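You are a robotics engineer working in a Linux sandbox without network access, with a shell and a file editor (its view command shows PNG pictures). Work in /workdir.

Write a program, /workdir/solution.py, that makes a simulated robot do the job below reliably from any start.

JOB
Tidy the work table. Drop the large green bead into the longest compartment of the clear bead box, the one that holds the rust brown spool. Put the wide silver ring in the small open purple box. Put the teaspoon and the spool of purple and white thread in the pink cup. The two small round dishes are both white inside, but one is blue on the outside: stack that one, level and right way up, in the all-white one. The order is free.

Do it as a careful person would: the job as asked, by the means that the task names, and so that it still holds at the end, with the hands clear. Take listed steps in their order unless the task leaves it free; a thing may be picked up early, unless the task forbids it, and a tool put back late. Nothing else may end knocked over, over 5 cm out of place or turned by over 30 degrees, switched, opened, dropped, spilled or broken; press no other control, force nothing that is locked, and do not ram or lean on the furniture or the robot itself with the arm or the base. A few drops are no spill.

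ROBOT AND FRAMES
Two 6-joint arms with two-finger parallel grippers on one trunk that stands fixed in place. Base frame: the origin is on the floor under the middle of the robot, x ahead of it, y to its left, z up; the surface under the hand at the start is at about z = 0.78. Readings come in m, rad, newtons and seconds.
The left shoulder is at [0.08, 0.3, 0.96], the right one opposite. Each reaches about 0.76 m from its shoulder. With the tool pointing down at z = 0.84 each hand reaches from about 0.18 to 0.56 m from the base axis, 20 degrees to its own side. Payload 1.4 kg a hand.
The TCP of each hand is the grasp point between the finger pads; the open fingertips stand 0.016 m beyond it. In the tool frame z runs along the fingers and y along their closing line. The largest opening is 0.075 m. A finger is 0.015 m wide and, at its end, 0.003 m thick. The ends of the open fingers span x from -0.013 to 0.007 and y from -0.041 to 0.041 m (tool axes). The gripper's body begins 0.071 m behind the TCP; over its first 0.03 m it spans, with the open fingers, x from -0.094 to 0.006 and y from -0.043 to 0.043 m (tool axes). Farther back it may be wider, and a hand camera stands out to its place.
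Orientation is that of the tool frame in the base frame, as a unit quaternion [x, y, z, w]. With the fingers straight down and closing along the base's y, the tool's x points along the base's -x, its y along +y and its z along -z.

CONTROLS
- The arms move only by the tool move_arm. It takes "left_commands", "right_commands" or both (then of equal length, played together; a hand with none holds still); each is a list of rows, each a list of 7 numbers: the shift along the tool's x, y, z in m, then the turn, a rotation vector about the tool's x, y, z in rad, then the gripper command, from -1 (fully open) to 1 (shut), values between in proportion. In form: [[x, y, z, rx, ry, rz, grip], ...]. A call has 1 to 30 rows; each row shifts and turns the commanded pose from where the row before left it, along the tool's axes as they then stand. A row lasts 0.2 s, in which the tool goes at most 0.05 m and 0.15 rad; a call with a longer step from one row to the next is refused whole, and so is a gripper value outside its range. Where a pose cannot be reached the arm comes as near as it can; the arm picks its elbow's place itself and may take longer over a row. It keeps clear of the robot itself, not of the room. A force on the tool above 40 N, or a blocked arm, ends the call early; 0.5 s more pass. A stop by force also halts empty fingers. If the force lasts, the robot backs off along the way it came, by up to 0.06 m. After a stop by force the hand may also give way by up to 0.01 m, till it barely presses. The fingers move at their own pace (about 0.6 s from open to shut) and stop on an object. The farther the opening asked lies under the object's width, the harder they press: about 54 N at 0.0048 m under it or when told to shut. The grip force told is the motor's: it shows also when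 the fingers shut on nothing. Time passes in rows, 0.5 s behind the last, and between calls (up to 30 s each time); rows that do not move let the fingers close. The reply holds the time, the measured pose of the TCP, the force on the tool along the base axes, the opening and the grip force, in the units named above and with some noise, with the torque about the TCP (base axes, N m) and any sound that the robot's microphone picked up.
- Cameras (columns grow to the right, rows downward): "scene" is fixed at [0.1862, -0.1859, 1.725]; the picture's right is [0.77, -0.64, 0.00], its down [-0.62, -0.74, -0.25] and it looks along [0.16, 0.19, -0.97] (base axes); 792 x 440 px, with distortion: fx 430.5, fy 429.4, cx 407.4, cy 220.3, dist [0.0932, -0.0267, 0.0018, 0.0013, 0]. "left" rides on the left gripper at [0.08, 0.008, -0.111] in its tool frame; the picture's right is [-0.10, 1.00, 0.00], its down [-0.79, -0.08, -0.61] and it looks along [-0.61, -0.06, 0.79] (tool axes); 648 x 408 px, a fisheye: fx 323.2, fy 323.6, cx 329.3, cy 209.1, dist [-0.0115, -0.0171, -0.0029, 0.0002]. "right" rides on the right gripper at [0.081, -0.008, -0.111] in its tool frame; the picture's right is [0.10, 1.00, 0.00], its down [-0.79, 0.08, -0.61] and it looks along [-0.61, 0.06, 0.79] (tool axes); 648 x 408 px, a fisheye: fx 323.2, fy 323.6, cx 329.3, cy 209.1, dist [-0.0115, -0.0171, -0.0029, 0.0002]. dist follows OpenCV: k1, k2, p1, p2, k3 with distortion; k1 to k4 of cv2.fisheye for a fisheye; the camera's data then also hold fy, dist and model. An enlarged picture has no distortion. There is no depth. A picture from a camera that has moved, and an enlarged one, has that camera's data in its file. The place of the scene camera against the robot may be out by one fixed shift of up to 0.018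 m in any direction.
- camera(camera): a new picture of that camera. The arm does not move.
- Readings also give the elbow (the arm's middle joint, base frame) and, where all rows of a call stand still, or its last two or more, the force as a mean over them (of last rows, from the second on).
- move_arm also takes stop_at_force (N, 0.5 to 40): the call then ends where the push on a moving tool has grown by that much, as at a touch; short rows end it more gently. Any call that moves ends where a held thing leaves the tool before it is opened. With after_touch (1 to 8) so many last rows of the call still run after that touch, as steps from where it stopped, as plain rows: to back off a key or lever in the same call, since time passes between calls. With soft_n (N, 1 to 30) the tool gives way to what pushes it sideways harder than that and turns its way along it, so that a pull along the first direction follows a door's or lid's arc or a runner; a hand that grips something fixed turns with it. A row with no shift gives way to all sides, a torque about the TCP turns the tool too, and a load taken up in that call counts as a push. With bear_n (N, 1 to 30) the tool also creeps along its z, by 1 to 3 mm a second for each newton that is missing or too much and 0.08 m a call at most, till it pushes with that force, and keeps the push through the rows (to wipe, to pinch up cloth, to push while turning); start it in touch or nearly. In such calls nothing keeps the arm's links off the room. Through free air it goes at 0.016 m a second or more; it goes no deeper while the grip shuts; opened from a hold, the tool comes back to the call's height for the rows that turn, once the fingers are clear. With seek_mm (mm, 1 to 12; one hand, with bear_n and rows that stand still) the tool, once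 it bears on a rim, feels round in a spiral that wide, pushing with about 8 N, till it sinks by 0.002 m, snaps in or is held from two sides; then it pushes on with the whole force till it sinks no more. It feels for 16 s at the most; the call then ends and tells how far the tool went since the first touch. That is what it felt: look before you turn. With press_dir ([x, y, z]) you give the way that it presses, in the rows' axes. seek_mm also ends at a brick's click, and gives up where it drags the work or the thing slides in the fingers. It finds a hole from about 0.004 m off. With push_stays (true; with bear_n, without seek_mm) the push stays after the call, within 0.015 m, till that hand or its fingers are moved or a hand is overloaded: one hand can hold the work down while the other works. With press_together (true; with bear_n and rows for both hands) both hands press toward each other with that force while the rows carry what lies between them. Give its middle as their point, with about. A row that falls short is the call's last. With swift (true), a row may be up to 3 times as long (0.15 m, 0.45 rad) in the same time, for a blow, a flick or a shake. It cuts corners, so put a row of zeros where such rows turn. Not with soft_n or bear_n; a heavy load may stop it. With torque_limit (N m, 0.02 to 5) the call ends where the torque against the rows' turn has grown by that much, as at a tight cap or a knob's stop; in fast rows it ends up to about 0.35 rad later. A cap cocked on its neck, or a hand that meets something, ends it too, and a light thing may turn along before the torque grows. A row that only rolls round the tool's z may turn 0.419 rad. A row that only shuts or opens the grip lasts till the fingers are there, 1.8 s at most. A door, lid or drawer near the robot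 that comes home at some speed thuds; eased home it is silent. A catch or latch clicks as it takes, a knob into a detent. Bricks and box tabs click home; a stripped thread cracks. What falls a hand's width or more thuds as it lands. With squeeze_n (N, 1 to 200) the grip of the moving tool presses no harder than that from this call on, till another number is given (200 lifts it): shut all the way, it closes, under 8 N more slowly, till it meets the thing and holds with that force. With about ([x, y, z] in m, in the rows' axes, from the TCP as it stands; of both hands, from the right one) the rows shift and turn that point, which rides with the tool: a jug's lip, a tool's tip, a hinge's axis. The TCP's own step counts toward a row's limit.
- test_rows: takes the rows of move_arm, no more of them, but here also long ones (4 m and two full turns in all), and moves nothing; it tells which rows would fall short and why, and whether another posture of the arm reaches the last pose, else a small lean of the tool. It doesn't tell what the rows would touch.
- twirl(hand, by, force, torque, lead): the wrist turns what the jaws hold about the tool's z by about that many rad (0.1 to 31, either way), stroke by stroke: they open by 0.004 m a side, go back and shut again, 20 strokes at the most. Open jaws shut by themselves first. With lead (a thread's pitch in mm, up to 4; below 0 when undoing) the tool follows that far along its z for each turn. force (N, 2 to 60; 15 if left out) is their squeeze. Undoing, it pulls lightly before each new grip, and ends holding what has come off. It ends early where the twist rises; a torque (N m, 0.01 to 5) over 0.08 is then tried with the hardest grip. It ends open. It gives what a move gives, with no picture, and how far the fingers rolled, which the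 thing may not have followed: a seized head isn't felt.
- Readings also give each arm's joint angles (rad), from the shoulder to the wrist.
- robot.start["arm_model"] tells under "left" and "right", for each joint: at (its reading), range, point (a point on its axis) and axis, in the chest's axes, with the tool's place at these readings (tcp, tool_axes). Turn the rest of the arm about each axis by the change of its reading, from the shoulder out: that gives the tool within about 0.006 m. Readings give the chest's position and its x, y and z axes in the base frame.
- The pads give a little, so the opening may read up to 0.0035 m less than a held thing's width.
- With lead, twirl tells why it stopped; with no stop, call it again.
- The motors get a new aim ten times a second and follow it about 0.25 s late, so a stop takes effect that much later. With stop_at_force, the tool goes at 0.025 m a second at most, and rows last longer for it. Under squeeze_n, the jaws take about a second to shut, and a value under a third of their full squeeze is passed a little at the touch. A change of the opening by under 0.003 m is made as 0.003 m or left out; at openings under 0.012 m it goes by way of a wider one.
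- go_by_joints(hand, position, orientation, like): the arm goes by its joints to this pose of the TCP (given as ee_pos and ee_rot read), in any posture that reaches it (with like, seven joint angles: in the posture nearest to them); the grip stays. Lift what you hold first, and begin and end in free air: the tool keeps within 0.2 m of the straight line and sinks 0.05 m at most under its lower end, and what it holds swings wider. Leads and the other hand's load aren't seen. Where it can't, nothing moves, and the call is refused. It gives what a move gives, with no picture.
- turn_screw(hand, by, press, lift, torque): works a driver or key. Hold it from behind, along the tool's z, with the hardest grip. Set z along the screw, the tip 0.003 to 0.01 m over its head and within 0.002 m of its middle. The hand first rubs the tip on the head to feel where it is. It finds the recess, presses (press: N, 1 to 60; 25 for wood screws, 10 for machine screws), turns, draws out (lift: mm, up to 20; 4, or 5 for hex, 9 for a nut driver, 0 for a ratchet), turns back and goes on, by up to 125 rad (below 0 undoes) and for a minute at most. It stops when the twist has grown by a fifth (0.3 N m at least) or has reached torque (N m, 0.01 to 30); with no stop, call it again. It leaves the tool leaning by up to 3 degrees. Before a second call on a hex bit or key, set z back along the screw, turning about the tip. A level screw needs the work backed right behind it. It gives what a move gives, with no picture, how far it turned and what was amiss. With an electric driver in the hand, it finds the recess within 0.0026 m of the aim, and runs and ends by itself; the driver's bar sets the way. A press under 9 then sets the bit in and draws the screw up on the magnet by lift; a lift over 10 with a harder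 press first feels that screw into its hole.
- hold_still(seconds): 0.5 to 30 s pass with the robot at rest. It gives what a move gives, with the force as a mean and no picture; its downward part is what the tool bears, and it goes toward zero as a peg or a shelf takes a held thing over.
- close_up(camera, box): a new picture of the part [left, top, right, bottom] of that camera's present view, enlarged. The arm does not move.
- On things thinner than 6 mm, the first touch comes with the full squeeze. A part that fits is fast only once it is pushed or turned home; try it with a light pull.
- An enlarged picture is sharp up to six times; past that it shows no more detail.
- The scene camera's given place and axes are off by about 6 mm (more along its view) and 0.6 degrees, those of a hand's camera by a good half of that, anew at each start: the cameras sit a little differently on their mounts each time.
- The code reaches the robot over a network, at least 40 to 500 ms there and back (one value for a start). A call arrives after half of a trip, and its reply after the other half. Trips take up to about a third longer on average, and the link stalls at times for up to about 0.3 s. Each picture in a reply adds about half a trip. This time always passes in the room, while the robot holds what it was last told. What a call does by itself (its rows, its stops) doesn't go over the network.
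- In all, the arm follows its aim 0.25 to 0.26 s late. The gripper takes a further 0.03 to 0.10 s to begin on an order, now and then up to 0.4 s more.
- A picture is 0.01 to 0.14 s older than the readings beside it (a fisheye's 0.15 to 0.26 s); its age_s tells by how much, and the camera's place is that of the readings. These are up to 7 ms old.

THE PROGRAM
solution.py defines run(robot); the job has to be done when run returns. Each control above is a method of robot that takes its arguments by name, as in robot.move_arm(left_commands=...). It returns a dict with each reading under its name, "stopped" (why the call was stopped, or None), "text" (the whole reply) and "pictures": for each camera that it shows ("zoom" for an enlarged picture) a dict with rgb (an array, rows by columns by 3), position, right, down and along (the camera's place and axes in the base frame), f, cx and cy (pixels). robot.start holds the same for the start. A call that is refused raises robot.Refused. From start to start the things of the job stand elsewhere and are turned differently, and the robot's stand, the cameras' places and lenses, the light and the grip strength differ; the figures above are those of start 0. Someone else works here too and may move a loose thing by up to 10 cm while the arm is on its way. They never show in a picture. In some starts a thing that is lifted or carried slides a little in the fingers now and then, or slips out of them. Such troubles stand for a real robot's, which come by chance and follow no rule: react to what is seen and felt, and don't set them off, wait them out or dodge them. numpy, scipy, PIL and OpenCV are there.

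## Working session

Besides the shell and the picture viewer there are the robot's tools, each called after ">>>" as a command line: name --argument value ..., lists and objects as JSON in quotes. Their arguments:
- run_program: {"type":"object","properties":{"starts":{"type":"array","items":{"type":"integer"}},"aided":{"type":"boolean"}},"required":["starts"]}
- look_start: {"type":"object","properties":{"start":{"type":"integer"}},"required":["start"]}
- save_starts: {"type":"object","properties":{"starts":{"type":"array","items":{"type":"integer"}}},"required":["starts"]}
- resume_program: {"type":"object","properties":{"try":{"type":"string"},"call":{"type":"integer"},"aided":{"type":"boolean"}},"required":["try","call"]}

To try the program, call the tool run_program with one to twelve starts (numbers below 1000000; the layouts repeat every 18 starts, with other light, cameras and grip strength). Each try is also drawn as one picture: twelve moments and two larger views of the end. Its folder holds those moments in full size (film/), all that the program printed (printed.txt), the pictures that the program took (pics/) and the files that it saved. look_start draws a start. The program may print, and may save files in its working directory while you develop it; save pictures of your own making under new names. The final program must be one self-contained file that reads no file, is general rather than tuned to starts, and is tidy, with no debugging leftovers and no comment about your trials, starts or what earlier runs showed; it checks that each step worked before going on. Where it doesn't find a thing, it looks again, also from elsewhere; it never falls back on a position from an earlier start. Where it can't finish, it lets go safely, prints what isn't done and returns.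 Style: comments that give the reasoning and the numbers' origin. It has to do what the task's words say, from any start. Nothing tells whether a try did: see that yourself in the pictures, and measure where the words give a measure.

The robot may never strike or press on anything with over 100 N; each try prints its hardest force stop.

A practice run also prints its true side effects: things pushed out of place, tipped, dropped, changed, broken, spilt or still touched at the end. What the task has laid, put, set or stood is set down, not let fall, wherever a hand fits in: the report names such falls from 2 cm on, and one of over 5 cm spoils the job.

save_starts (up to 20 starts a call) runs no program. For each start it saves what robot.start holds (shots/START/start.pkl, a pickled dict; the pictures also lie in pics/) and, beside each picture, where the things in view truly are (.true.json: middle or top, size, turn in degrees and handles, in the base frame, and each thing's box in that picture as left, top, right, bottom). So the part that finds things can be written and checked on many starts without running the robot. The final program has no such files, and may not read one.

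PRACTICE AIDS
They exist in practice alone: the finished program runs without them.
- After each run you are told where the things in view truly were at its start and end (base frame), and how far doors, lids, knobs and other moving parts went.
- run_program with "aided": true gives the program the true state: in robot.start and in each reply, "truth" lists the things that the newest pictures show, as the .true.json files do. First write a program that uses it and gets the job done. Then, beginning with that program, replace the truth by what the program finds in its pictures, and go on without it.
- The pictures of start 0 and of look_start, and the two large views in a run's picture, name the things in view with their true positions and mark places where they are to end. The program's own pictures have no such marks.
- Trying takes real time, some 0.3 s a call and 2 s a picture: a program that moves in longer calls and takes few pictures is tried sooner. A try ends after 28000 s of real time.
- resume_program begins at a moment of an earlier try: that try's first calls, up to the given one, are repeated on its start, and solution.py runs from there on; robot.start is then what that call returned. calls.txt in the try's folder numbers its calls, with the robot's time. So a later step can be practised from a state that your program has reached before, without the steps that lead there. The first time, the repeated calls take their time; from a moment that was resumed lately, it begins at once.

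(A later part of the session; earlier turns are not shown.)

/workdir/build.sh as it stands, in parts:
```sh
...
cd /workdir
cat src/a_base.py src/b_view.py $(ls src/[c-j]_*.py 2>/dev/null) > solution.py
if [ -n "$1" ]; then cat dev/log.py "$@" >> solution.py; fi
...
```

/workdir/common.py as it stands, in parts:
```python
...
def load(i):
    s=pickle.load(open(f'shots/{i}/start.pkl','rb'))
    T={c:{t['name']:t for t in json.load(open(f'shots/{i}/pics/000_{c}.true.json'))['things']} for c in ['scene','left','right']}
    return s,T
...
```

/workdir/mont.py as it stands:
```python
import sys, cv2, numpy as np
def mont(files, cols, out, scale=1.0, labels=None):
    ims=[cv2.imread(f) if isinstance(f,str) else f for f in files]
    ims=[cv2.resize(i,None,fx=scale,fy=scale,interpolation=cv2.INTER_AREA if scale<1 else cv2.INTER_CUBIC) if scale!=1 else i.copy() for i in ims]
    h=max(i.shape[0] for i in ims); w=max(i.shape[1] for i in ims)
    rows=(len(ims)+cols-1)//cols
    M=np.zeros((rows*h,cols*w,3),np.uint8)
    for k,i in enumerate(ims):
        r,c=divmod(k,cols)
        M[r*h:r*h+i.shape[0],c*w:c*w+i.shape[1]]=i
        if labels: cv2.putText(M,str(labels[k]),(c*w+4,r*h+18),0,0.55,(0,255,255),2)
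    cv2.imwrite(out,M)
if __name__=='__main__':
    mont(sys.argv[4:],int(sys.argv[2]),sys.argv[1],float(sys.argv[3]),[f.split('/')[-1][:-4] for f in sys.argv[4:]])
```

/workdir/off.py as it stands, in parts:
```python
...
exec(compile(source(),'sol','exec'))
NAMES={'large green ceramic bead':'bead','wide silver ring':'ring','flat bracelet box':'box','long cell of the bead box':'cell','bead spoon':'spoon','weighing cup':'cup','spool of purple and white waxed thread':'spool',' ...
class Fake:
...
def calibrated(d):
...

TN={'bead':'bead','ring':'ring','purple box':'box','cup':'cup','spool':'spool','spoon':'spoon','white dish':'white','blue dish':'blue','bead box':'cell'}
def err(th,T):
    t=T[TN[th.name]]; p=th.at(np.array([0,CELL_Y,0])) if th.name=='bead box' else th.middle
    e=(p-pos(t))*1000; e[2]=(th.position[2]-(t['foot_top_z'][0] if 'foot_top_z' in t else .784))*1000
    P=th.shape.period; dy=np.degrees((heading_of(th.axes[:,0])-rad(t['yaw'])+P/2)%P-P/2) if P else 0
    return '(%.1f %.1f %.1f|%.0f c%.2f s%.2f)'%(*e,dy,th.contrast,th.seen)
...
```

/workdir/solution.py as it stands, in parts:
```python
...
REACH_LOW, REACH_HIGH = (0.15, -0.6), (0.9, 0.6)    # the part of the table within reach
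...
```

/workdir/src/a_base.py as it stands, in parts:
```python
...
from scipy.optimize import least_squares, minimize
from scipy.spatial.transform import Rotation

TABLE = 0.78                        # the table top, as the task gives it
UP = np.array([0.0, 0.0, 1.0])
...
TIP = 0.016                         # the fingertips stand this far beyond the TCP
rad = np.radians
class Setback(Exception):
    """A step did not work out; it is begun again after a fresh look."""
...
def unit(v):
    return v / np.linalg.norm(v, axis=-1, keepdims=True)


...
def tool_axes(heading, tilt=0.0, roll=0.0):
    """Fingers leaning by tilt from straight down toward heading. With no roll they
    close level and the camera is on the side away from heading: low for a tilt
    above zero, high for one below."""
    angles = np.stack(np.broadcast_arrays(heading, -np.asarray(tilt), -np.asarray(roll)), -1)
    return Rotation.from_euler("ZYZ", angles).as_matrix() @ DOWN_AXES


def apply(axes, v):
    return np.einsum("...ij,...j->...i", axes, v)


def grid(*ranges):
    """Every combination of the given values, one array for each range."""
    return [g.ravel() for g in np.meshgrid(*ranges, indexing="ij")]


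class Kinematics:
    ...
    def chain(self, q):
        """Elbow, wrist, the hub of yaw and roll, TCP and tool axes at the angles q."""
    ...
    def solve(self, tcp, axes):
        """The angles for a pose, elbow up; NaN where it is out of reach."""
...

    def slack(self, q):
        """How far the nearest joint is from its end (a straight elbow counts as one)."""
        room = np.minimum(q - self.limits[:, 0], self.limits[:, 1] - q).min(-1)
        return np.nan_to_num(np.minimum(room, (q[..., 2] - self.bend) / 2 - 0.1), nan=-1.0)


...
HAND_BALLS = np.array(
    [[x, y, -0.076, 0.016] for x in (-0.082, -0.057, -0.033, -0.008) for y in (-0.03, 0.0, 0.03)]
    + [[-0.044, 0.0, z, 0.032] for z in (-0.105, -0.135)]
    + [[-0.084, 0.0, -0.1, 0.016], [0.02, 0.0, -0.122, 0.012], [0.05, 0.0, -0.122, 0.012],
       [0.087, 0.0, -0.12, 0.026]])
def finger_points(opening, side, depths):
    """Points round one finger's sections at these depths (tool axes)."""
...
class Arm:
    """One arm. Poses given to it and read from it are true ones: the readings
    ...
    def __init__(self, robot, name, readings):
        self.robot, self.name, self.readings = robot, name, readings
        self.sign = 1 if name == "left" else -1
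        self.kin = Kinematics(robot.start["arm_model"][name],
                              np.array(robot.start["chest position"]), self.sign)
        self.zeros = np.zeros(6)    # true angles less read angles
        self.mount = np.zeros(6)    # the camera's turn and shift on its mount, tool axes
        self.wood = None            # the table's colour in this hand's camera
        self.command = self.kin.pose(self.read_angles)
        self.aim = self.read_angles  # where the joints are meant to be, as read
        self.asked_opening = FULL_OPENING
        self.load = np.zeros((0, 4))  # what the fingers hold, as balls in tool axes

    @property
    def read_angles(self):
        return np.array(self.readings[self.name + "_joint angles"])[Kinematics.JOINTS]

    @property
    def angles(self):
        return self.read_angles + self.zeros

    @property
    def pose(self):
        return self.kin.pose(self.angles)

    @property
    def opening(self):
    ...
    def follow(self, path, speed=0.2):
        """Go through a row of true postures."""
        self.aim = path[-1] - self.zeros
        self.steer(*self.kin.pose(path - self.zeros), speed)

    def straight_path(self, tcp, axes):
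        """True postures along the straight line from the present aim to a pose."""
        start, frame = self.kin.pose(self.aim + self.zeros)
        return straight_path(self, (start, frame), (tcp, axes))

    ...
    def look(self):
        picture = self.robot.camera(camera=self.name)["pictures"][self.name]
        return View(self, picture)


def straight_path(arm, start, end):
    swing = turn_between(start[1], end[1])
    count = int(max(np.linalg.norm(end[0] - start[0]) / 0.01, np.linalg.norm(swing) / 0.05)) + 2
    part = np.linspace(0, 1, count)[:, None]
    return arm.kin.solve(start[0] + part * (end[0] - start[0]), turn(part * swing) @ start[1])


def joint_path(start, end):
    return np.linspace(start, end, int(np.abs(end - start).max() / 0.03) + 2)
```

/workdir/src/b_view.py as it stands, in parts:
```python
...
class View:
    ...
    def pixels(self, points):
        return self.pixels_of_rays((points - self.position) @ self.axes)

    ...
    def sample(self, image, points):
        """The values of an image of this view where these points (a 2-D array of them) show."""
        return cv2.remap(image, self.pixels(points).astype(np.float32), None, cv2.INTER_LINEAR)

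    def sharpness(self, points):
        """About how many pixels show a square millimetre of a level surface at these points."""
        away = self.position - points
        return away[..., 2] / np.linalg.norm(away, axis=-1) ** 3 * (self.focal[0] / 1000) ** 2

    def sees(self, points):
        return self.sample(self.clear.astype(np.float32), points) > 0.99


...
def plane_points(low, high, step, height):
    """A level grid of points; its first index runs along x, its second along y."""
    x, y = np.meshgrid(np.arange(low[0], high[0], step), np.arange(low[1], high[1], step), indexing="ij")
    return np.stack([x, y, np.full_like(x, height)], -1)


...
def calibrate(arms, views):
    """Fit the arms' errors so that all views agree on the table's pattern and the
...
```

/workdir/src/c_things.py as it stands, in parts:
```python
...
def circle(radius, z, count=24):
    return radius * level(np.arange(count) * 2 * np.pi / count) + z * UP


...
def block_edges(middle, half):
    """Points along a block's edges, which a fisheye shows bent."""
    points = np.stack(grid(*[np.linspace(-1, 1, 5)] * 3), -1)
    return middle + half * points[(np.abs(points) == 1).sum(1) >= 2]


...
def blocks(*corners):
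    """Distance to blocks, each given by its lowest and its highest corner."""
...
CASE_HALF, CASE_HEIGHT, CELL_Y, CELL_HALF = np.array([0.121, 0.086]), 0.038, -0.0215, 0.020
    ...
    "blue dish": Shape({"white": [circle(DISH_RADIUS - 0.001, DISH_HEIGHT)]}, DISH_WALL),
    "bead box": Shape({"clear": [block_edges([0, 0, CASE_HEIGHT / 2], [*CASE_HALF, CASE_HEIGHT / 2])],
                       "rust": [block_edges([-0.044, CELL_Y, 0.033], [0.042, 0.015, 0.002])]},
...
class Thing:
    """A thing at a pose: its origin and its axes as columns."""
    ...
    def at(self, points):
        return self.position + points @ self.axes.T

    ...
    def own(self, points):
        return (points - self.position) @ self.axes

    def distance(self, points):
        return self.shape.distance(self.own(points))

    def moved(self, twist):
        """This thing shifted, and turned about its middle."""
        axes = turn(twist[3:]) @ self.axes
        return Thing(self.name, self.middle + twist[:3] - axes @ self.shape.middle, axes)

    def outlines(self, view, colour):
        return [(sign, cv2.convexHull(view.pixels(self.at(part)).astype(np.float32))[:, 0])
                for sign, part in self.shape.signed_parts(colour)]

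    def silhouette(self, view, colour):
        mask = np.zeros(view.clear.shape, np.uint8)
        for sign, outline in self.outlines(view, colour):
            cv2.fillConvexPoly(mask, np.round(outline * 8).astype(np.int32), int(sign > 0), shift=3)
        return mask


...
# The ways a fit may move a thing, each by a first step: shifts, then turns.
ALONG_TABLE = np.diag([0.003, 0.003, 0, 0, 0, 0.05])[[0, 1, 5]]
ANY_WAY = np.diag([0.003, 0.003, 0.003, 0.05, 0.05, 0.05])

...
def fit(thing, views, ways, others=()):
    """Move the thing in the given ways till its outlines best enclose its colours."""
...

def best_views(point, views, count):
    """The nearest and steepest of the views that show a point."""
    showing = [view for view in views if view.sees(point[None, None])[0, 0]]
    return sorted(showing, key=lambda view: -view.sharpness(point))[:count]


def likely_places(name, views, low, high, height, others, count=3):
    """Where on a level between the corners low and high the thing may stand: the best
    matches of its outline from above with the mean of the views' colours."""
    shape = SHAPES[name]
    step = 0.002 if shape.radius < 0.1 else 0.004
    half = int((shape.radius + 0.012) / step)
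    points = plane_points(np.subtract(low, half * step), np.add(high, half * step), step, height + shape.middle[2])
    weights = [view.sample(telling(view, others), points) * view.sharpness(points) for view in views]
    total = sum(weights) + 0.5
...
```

```bash
cd /workdir && python3 -c "
import pickle
s=pickle.load(open('shots/0/start.pkl','rb')); print(s['arm_model']['left']['range'])" && cat > src/d_bench.py <<'EOF'
# ------------------------------------------------------------------ the bench

# Poses of the left hand as (x, y, z, heading, tilt, roll), in degrees; the right hand takes
# their mirror images. They show the whole reach and turn every joint, 0.18 m over the table.
SURVEY = [(0.40, 0.30, 0.97, 0, 0, 0), (0.42, 0.30, 0.96, 90, 0, 0), (0.29, 0.30, 0.99, 0, 0, 0),
          (0.45, 0.32, 1.02, 10, 20, 0), (0.56, 0.17, 1.02, -10, 35, 0), (0.60, 0.13, 1.00, -20, 40, 90),
          (0.45, 0.10, 1.00, -25, 20, 0), (0.50, 0.08, 1.00, -25, 25, -90), (0.42, 0.14, 0.98, -100, 22, 0),
          (0.38, 0.28, 0.96, -110, 0, 0), (0.27, 0.12, 0.99, -25, 0, 0)]
PARKED = (0.25, 0.52, 0.98, 40, 0, 0)
# The beam that carries the arms, and their feet on it.
TRUNK = blocks(([-0.2, -0.38, 0.7], [0.14, 0.38, 0.89]),
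               *[([-0.02, y - 0.06, 0.8], [0.13, y + 0.06, 1.0]) for y in (-0.3, 0.3)])
CAMERA_SEAT = np.array([0.08, 0.0, -0.111])
VOXEL, CLUTTER_HEIGHT = 0.01, 0.13
# A thing that is there shows a contrast of 0.65 to 0.95, look-alikes up to 0.5.
SURE, FAIR = 0.55, 0.4


def posture(arm, x, y, z, heading, tilt, roll):
    """The true angles at which the arm reads this pose, mirrored for the right arm."""
    axes = tool_axes(rad(arm.sign * heading), rad(tilt), rad(arm.sign * roll))
    return arm.kin.solve(np.array([x, arm.sign * y, z]) + arm.kin.shift, axes) + arm.zeros


def in_base(tcps, axes, points):
    """Points given in tool axes, for each of many poses."""
    return tcps[:, None] + points @ np.swapaxes(axes, 1, 2)


def arm_balls(arm, postures):
    """Middles and radii of balls that fill the hand behind its fingers, and the links."""
    elbow, wrist, hub, tcps, axes = arm.kin.chain(postures)
    links = [hub, (hub + wrist) / 2] + [wrist + part * (elbow - wrist) for part in np.linspace(0, 1, 6)]
    return (np.concatenate([in_base(tcps, axes, HAND_BALLS[:, :3]), np.stack(links, 1)], 1),
            np.append(HAND_BALLS[:, 3], [0.045] * len(links)))


def both_fingers(opening):
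    depths = np.array([TIP, 0.01, 0.003, -0.005, -0.013, -0.024, -0.035, -0.048, -0.06])
    return np.concatenate([finger_points(opening, side, depths) for side in (-1, 1)])


class Bench:
    """The two arms and what they know of the table."""

    def __init__(self, robot):
        readings = dict(robot.start)
        self.arms = [Arm(robot, name, readings) for name in ("left", "right")]
        self.things = {}            # what stands on the table, by name
        self.scale = None           # middle of the level top that the blue dish was found on
        self.clutter = None         # distance to all else, on a grid

    def other(self, arm):
        return self.arms[arm is self.arms[0]]

    def besides(self, *names):
        """All known things but these, with what the hands hold."""
        held = [arm.carried() for arm in self.arms if arm.held]
        return [thing for thing in [*self.things.values(), *held] if thing.name not in names]

    # ---- the first look round

    def survey(self):
        views = []
        for arm in self.arms:
            tcp, axes = arm.pose
            arm.follow(arm.straight_path(np.array([tcp[0], tcp[1], max(tcp[2], 0.96)]), axes), 0.15)
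        for arm in self.arms:
            for pose in SURVEY:
                arm.follow(joint_path(arm.intended, posture(arm, *pose)))
                views.append(arm.look())
            arm.follow(joint_path(arm.intended, posture(arm, *PARKED)))
        if calibrate(self.arms, views) < 300:
            print("Little of the table's grain could be matched; the arms may be some millimetres out.")
        for name in ("cup", "purple box", "bead box", "bead", "spool"):
            self.search(name, views)
        self.tell_dishes_apart(views)
        for name in ("spoon", "ring"):      # bare metal last, when its look-alikes are known
            self.search(name, views)
        self.map_clutter(views)

    def search(self, name, views, round_about=None):
        """Look for a thing in these views, all over or within the 0.1 m that it may
        have been moved from a point. True if it was found."""
        low, high = (REACH_LOW, REACH_HIGH) if round_about is None else (round_about[:2] - 0.125, round_about[:2] + 0.125)
        others, found = self.besides(name), []
        height = self.things[name].position[2] if name in self.things else TABLE + 0.004 * (name == "bead box")
        for guess in likely_places(name, views, low, high, height, others):
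            found.append(fit(guess, best_views(guess, views), guess.level_ways, others))
        found = [thing for thing in found if thing.contrast > FAIR and thing.seen > 0.4]
        if not found:
            return False
        self.things[name] = max(found, key=lambda thing: thing.contrast)
        return True

    def tell_dishes_apart(self, views):
        """Find the two white rims, at whatever height, and see which has a blue wall under it."""
        others, rims = self.besides("white dish", "blue dish"), []
        for guess in likely_places("blue dish", views, REACH_LOW, REACH_HIGH, TABLE + 0.015, others, 5):
            rim = fit(guess, best_views(guess, views), ANY_WAY[:3], others)
            if rim.contrast > FAIR and abs(rim.position[2] - TABLE - 0.02) < 0.04:
                rims.append(rim)
        for rim in sorted(rims, key=lambda rim: -rim.contrast)[:2]:
            whole, shares = Thing("white dish", rim.position, rim.axes), np.zeros(2)
            for view in views:
                wall = cv2.erode(whole.silhouette(view, "white") & ~rim.silhouette(view, "white") & view.clear,
                                 np.ones((3, 3), np.uint8))
                shares += (view.colour("navy") * wall).sum(), (view.colour("white") * wall).sum()
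            dish = rim if shares[0] > shares[1] else whole
            if dish.name not in self.things:
                if dish.position[2] < TABLE + 0.008:
                    dish.position[2] = TABLE
                elif self.scale is None:
                    self.scale = dish.position.copy()
                self.things[dish.name] = fit(dish, best_views(dish, views), dish.level_ways, others)

    def map_clutter(self, views):
        """Space is free where a view sees through it to the table or to a known thing.
        All other space counts as taken, up to the height of the tallest clutter."""
        level_points = plane_points(REACH_LOW, REACH_HIGH, VOXEL, TABLE)
        layers = np.arange(0, CLUTTER_HEIGHT + 0.05, VOXEL)
        points = (level_points[:, :, None] + layers[:, None] * UP).reshape(len(level_points), -1, 3)
        free = np.zeros(points.shape[:2])
        for view in views:
            bare = np.maximum(view.colour("wood") + view.colour("mat"), 0)
            for thing in self.things.values():
                for colour in thing.shape.layers:
                    bare = np.maximum(bare, cv2.dilate(thing.silhouette(view, colour), np.ones((7, 7), np.uint8)))
            if self.scale is not None:
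                top = view.pixels(self.scale + circle(SCALE_RADIUS - 0.02, 0)).astype(np.int32)
                cv2.fillConvexPoly(bare, cv2.convexHull(top), 1.0)
            # Closing takes out studs, seams and the fringes between colours.
            bare = cv2.morphologyEx(bare, cv2.MORPH_CLOSE, np.ones((7, 7), np.uint8)) * view.clear
            free += view.sample(bare, points) > 0.7
        free = (free > 0).reshape(*level_points.shape[:2], -1) | (layers > CLUTTER_HEIGHT)
        taken = ~np.maximum.accumulate(free, axis=2)        # nothing floats
        taken[:, :, :2] = False                             # papers and the like are no obstacle to the hand's bulk
        self.clutter = distance_transform_edt(~taken) * VOXEL - VOXEL / 2

    # ---- keeping clear

    def distance(self, points, skip=()):
        """From points to the nearest thing or clutter; farther than 0.05 m is not told apart."""
        nearest = np.full(points.shape[:-1], 0.1)
        low = points[..., 2] < TABLE + CLUTTER_HEIGHT + 0.05
        points = points[low]
        some = map_coordinates(self.clutter, ((points - [*REACH_LOW, TABLE]) / VOXEL).T, order=1, mode="nearest")
        if self.scale is not None:      # its keys stand 0.003 m proud of its top
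            some = np.minimum(some, np.maximum(points[:, 2] - self.scale[2], np.hypot(*(points - self.scale)[:, :2].T) - SCALE_RADIUS))
        for thing in self.things.values():
            if thing.name not in skip:
                near = ((points - thing.middle) ** 2).sum(1) < (thing.shape.radius + 0.07) ** 2
                some[near] = np.minimum(some[near], thing.distance(points[near]))
        nearest[low] = some
        return nearest

    def clearances(self, arm, postures, opening, skip=()):
        """For each posture the room round the fingers (which may touch the table), and round the rest."""
        fingers = self.distance(in_base(*arm.kin.pose(postures), both_fingers(opening)), skip).min(1)
        balls, radii = arm_balls(arm, postures)
        room = np.minimum(self.distance(balls, skip), balls[..., 2] - TABLE)
        room[:, :len(HAND_BALLS)] = np.minimum(room, TRUNK(balls))[:, :len(HAND_BALLS)]
        other = self.other(arm)
        theirs, their_radii = arm_balls(other, other.angles[None])
        tips = in_base(*other.kin.pose(other.angles[None]), np.array([[0.0, 0.0, 0.0], [-0.02, 0.0, -0.04]]))
        theirs, their_radii = np.concatenate([theirs[0], tips[0]]), np.append(their_radii, [0.05, 0.05])
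        apart = (cdist(balls.reshape(-1, 3), theirs) - their_radii).min(1).reshape(room.shape) - 0.04
        return fingers, (np.minimum(room, apart) - radii).min(1)

    def load_clearance(self, arm, held, postures, skip=()):
        points = in_base(*arm.kin.pose(postures), held.at(held.shape.points))
        return np.minimum(self.distance(points, skip), points[..., 2] - TABLE).min(1)

    def travel(self, arm, goal):
        """Go to a posture by the lowest way that keeps well clear of everything."""
        def raised(q, part):        # toward a posture with the hand 0.27 m over the table
            return q + part * (np.array([q[0], 0.35, 1.15, 1.1, q[4], q[5]]) - q)

        start, ways = arm.intended, []
        for first, second in [(0, 0), (0.2, 0.2), (0.5, 0.1), (0.1, 0.5), (0.5, 0.5), (1, 0.4), (0.4, 1), (1, 1)]:
            stops = [start, raised(start, first), raised(goal, second), goal]
            path = np.concatenate([joint_path(a, b) for a, b in zip(stops, stops[1:])])
            fingers, rest = self.clearances(arm, path, arm.opening)
            tips = arm.kin.pose(path)[0][:, 2] - TIP - TABLE
            room = np.min([fingers, rest, tips] + ([self.load_clearance(arm, arm.held, path)] if arm.held else []), 0)
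            # The soft arm cuts corners by a centimetre or two; the ends have the room they have.
            way = np.cumsum(np.linalg.norm(np.diff(arm.kin.pose(path)[0], axis=0, prepend=arm.kin.pose(start)[0][None]), axis=1))
            wanted = np.minimum(0.025, np.minimum(room[0] + 0.2 * way, room[-1] + 0.2 * (way[-1] - way)) - 0.003)
            ways.append(((room - wanted).min(), path))
            if ways[-1][0] >= 0:
                break
        shortfall, path = max(ways, key=lambda way: way[0])
        if shortfall < -0.015:
            raise Setback(f"the {arm.name} arm finds no clear way")
        arm.follow(path, 0.15 if arm.held else 0.22)

    def park(self, arm):
        if np.abs(arm.intended - posture(arm, *PARKED)).max() > 0.05:
            self.travel(arm, posture(arm, *PARKED))

    # ---- looking again

    def viewpoint(self, arm, point, elevation, not_from=()):
        """Score and posture for a look at a point from about this elevation."""
        heading, tilt, roll, aside, far = grid(
            rad(np.arange(-180, 180, 20)), rad([0, 12, 25, 38, 50]), rad(np.arange(-180, 180, 30)), [-0.4, 0, 0.4], [0.22, 0.3])
        axes = tool_axes(heading, tilt, roll)
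        # Some 18 degrees under the picture's top edge the point is clear of the fingers.
        ray = apply(axes, unit(np.stack([np.full_like(aside, -0.33), aside, np.ones_like(aside)], -1)))
        postures = arm.kin.solve(point - far[:, None] * ray - axes @ CAMERA_SEAT, axes)
        score = -10 * np.abs(np.arcsin(-ray[:, 2]) - elevation) - 15 * far - 2 * np.abs(aside)
        for earlier in not_from:
            score -= 8 * np.maximum(ray @ unit(point - earlier.position) - 0.7, 0) / 0.3
        score -= 0.5 * np.nan_to_num(np.abs(postures - arm.intended)).max(1)
        best = np.flatnonzero(arm.slack(postures) > 0.12)
        best = best[np.argsort(-score[best])[:400]]
        fingers, rest = self.clearances(arm, postures[best], arm.opening)
        best = best[(fingers > 0.035) & (rest > 0.03) & (arm.kin.pose(postures[best])[0][:, 2] > TABLE + 0.1)]
        return (score[best[0]], postures[best[0]]) if len(best) else (-np.inf, None)

    def look_at(self, point, elevation, arms, not_from=()):
        """A view of a point by the better placed of these arms, in a list; empty if none can get there."""
        arm, (_, goal) = max(((arm, self.viewpoint(arm, point, elevation, not_from)) for arm in arms), key=lambda a: a[1][0])
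        if goal is None:
            return []
        if len(arms) > 1:
            self.park(self.other(arm))
        self.travel(arm, goal)
        return [arm.look()]

    def follow_up(self, name, views):
        """Bring a thing's place up to date from fresh views. False if they do not show it."""
        old = self.things[name]
        new = fit(old, views, old.level_ways, self.besides(name))
        if new.contrast > SURE and new.seen > 0.4:
            self.things[name] = new
            return True
        return self.search(name, views, old.position)

    def find_again(self, name):
        """Look for a thing from above where it was last, then from elsewhere, then all over the table."""
        free, views = [arm for arm in self.arms if not arm.held], []
        for arm in self.arms:
            if arm.held:
                self.park(arm)
        if name in self.things:
            point = self.things[name].middle
            for elevation in (1.4, 1.0, 1.0):
                views += self.look_at(point, elevation, free, views)
                if views and self.follow_up(name, views):
                    return
        for arm in free:
            self.park(self.other(arm))
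            for pose in SURVEY:
                self.travel(arm, posture(arm, *pose))
                views.append(arm.look())
        if not self.search(name, views):
            raise Setback(f"the {name} is nowhere to be seen")


SCALE_RADIUS = 0.13


EOF
python3 - <<'EOF'
s=open('src/a_base.py').read()
s=s.replace("from scipy.spatial.transform","from scipy.spatial.distance import cdist\nfrom scipy.spatial.transform")
s=s.replace("""        self.load = np.zeros((0, 4))  # what the fingers hold, as balls in tool axes
""","""        self.held = None            # the thing in the fingers, posed in tool axes
""")
s=s.replace("""    @property
    def pose(self):""","""    @property
    def intended(self):
        return self.aim + self.zeros

    @property
    def pose(self):""")
s=s.replace("self.aim + self.zeros)","self.intended)")
s=s.replace("""    def slack(self, q):
        return np.minimum(self.kin""","""    def carried(self):
        return self.held.out_of(*self.pose)

    def slack(self, q):
        return np.minimum(self.kin""")
open('src/a_base.py','w').write(s)
s=open('src/c_things.py').read()
s=s.replace('''    def distance(self, points):
        return self.shape.distance(self.own(points))
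''','''    def distance(self, points):
        return self.shape.distance(self.own(points))

    def into(self, tcp, axes):
        """This thing, posed in a tool's axes."""
        return Thing(self.name, (self.position - tcp) @ axes, axes.T @ self.axes)

    def out_of(self, tcp, axes):
        """This thing, posed in a tool's axes, back in the base frame."""
        return Thing(self.name, tcp + axes @ self.position, axes @ self.axes)

    @property
    def level_ways(self):
        return ANY_WAY[[0, 1, 5] if self.shape.period else [0, 1]]
''')
s=s.replace("""ALONG_TABLE = np.diag([0.003, 0.003, 0, 0, 0, 0.05])[[0, 1, 5]]
""","")
a=s.index("def best_views"); b=s.index("def likely_places")
s=s[:a]+'''def best_views(thing, views):
    """The five views that show the most of a thing."""
    points = thing.at(thing.shape.points)[None]
    return sorted(views, key=lambda view: -view.sees(points).mean() ** 2 * view.sharpness(thing.middle))[:5]


'''+s[b:]
s=s.replace('"clear": [block_edges([0, 0, CASE_HEIGHT / 2], [*CASE_HALF, CASE_HEIGHT / 2])]','"clear": [np.concatenate([block_edges([0, 0, 0], [*CASE_HALF - 0.004, 0]),\n                                                 block_edges([0, 0, CASE_HEIGHT], [*CASE_HALF, 0])])]')
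s=s.replace("return middle + half * points[(np.abs(points) == 1).sum(1) >= 2]","return np.unique(middle + half * points[(np.abs(points) == 1).sum(1) >= 2], axis=0)")
open('src/c_things.py','w').write(s)
s=open('off.py').read()
s+='''
def bench_of(d):
    log,arms,views,T=calibrated(d); B=Bench(arms[0].robot); B.arms=arms
    for a in arms:
        q=posture(a,*PARKED); a.aim=q-a.zeros; a.readings[a.name+'_joint angles']=np.insert(a.aim,2,0)
    for name in ("cup", "purple box", "bead box", "bead", "spool"): B.search(name, views)
    B.tell_dishes_apart(views)
    for name in ("spoon", "ring"): B.search(name, views)
    B.map_clutter(views)
    return B,views,T
def clutter_pic(B):
    h=(B.clutter<0).sum(2); im=cv2.applyColorMap((h*20).clip(0,255).astype(np.uint8),cv2.COLORMAP_JET); im[h==0]=255
    im=cv2.resize(im,None,fx=6,fy=6,interpolation=cv2.INTER_NEAREST)
    for th in B.things.values():
        p=(th.at(th.shape.points)[:,:2]-REACH_LOW)/VOXEL*6+3; cv2.polylines(im,[cv2.convexHull(p[:,::-1].astype(np.int32))],True,(0,0,0))
    return im
'''
open('off.py','w').write(s)
EOF
cat > t11.py <<'EOF'
exec(open('off.py').read())
ims=[]
for d in sys.argv[1:]:
    t=time.time(); B,views,T=bench_of(d); print(d,'%.1f'%(time.time()-t),B.scale.round(3)); print('  ',*[k+err(x,T) for k,x in B.things.items()])
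    ims.append(clutter_pic(B))
mont(ims,2,'v/a.png')
EOF
python3 t11.py runs/007_*
```

```text
[[-2.58309, 3.01942], [-1.53589, 2.05949], [0.0, 0.0], [0.03491, 3.05433], [-1.53589, 1.53589], [0.03491, 3.10669], [-2.05949, 2.05949]]
runs/007_start0 12.8 [ 0.657 -0.135  0.804]
   cup(1.1 0.0 0.0|0 c0.88 s1.00) purple box(-0.2 1.8 0.0|-1 c0.88 s1.00) bead box(0.5 0.7 0.0|0 c0.78 s1.00) bead(1.1 1.1 0.0|0 c0.85 s1.00) spool(0.1 3.2 0.0|-1 c0.71 s1.00) blue dish(-1.0 -0.4 2.0|0 c0.91 s1.00) white dish(0.1 0.9 0.0|0 c0.82 s1.00) spoon(-0.4 1.2 0.0|0 c0.64 s1.00) ring(1.3 1.1 0.0|0 c0.75 s1.00)
runs/007_start2 12.0 [ 0.759 -0.184  0.803]
   cup(4.1 -0.9 0.0|0 c0.92 s1.00) purple box(2.0 -0.1 0.0|1 c0.89 s1.00) bead box(3.1 0.7 0.0|-0 c0.71 s1.00) bead(2.5 -1.0 0.0|0 c0.97 s1.00) spool(5.2 0.6 0.0|0 c0.80 s1.00) blue dish(2.0 2.0 1.3|0 c0.91 s1.00) white dish(4.1 -0.2 0.0|0 c0.89 s1.00) spoon(3.6 -0.4 0.0|0 c0.69 s1.00) ring(2.3 -1.4 0.0|0 c0.67 s1.00)
runs/007_start7 12.0 [ 0.756 -0.085  0.803]
   cup(-1.2 0.5 0.0|0 c0.91 s1.00) purple box(-0.9 0.7 0.0|-0 c0.87 s1.00) bead box(-0.1 1.5 0.0|-2 c0.65 s1.00) bead(-0.9 0.2 0.0|0 c0.89 s1.00) spool(-0.6 -1.0 0.0|-0 c0.82 s1.00) blue dish(-2.3 0.0 1.0|0 c0.91 s1.00) white dish(-1.7 0.0 0.0|0 c0.89 s1.00) spoon(-1.8 1.8 0.0|0 c0.65 s1.00) ring(-1.1 0.9 0.0|0 c0.74 s1.00)
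runs/007_start9 12.2 [ 0.709 -0.135  0.804]
   cup(1.8 -3.2 0.0|0 c0.93 s1.00) purple box(-2.1 -3.3 0.0|2 c0.87 s1.00) bead box(-0.9 -0.1 0.0|1 c0.75 s1.00) bead(-2.5 -1.5 0.0|0 c0.98 s1.00) spool(2.2 -3.3 0.0|1 c0.78 s1.00) blue dish(0.8 -0.5 1.9|0 c0.92 s1.00) white dish(4.1 -3.9 0.0|0 c0.91 s1.00) spoon(-0.5 -4.2 0.0|2 c0.65 s1.00) ring(-2.4 -2.4 0.0|0 c0.69 s1.00)
```

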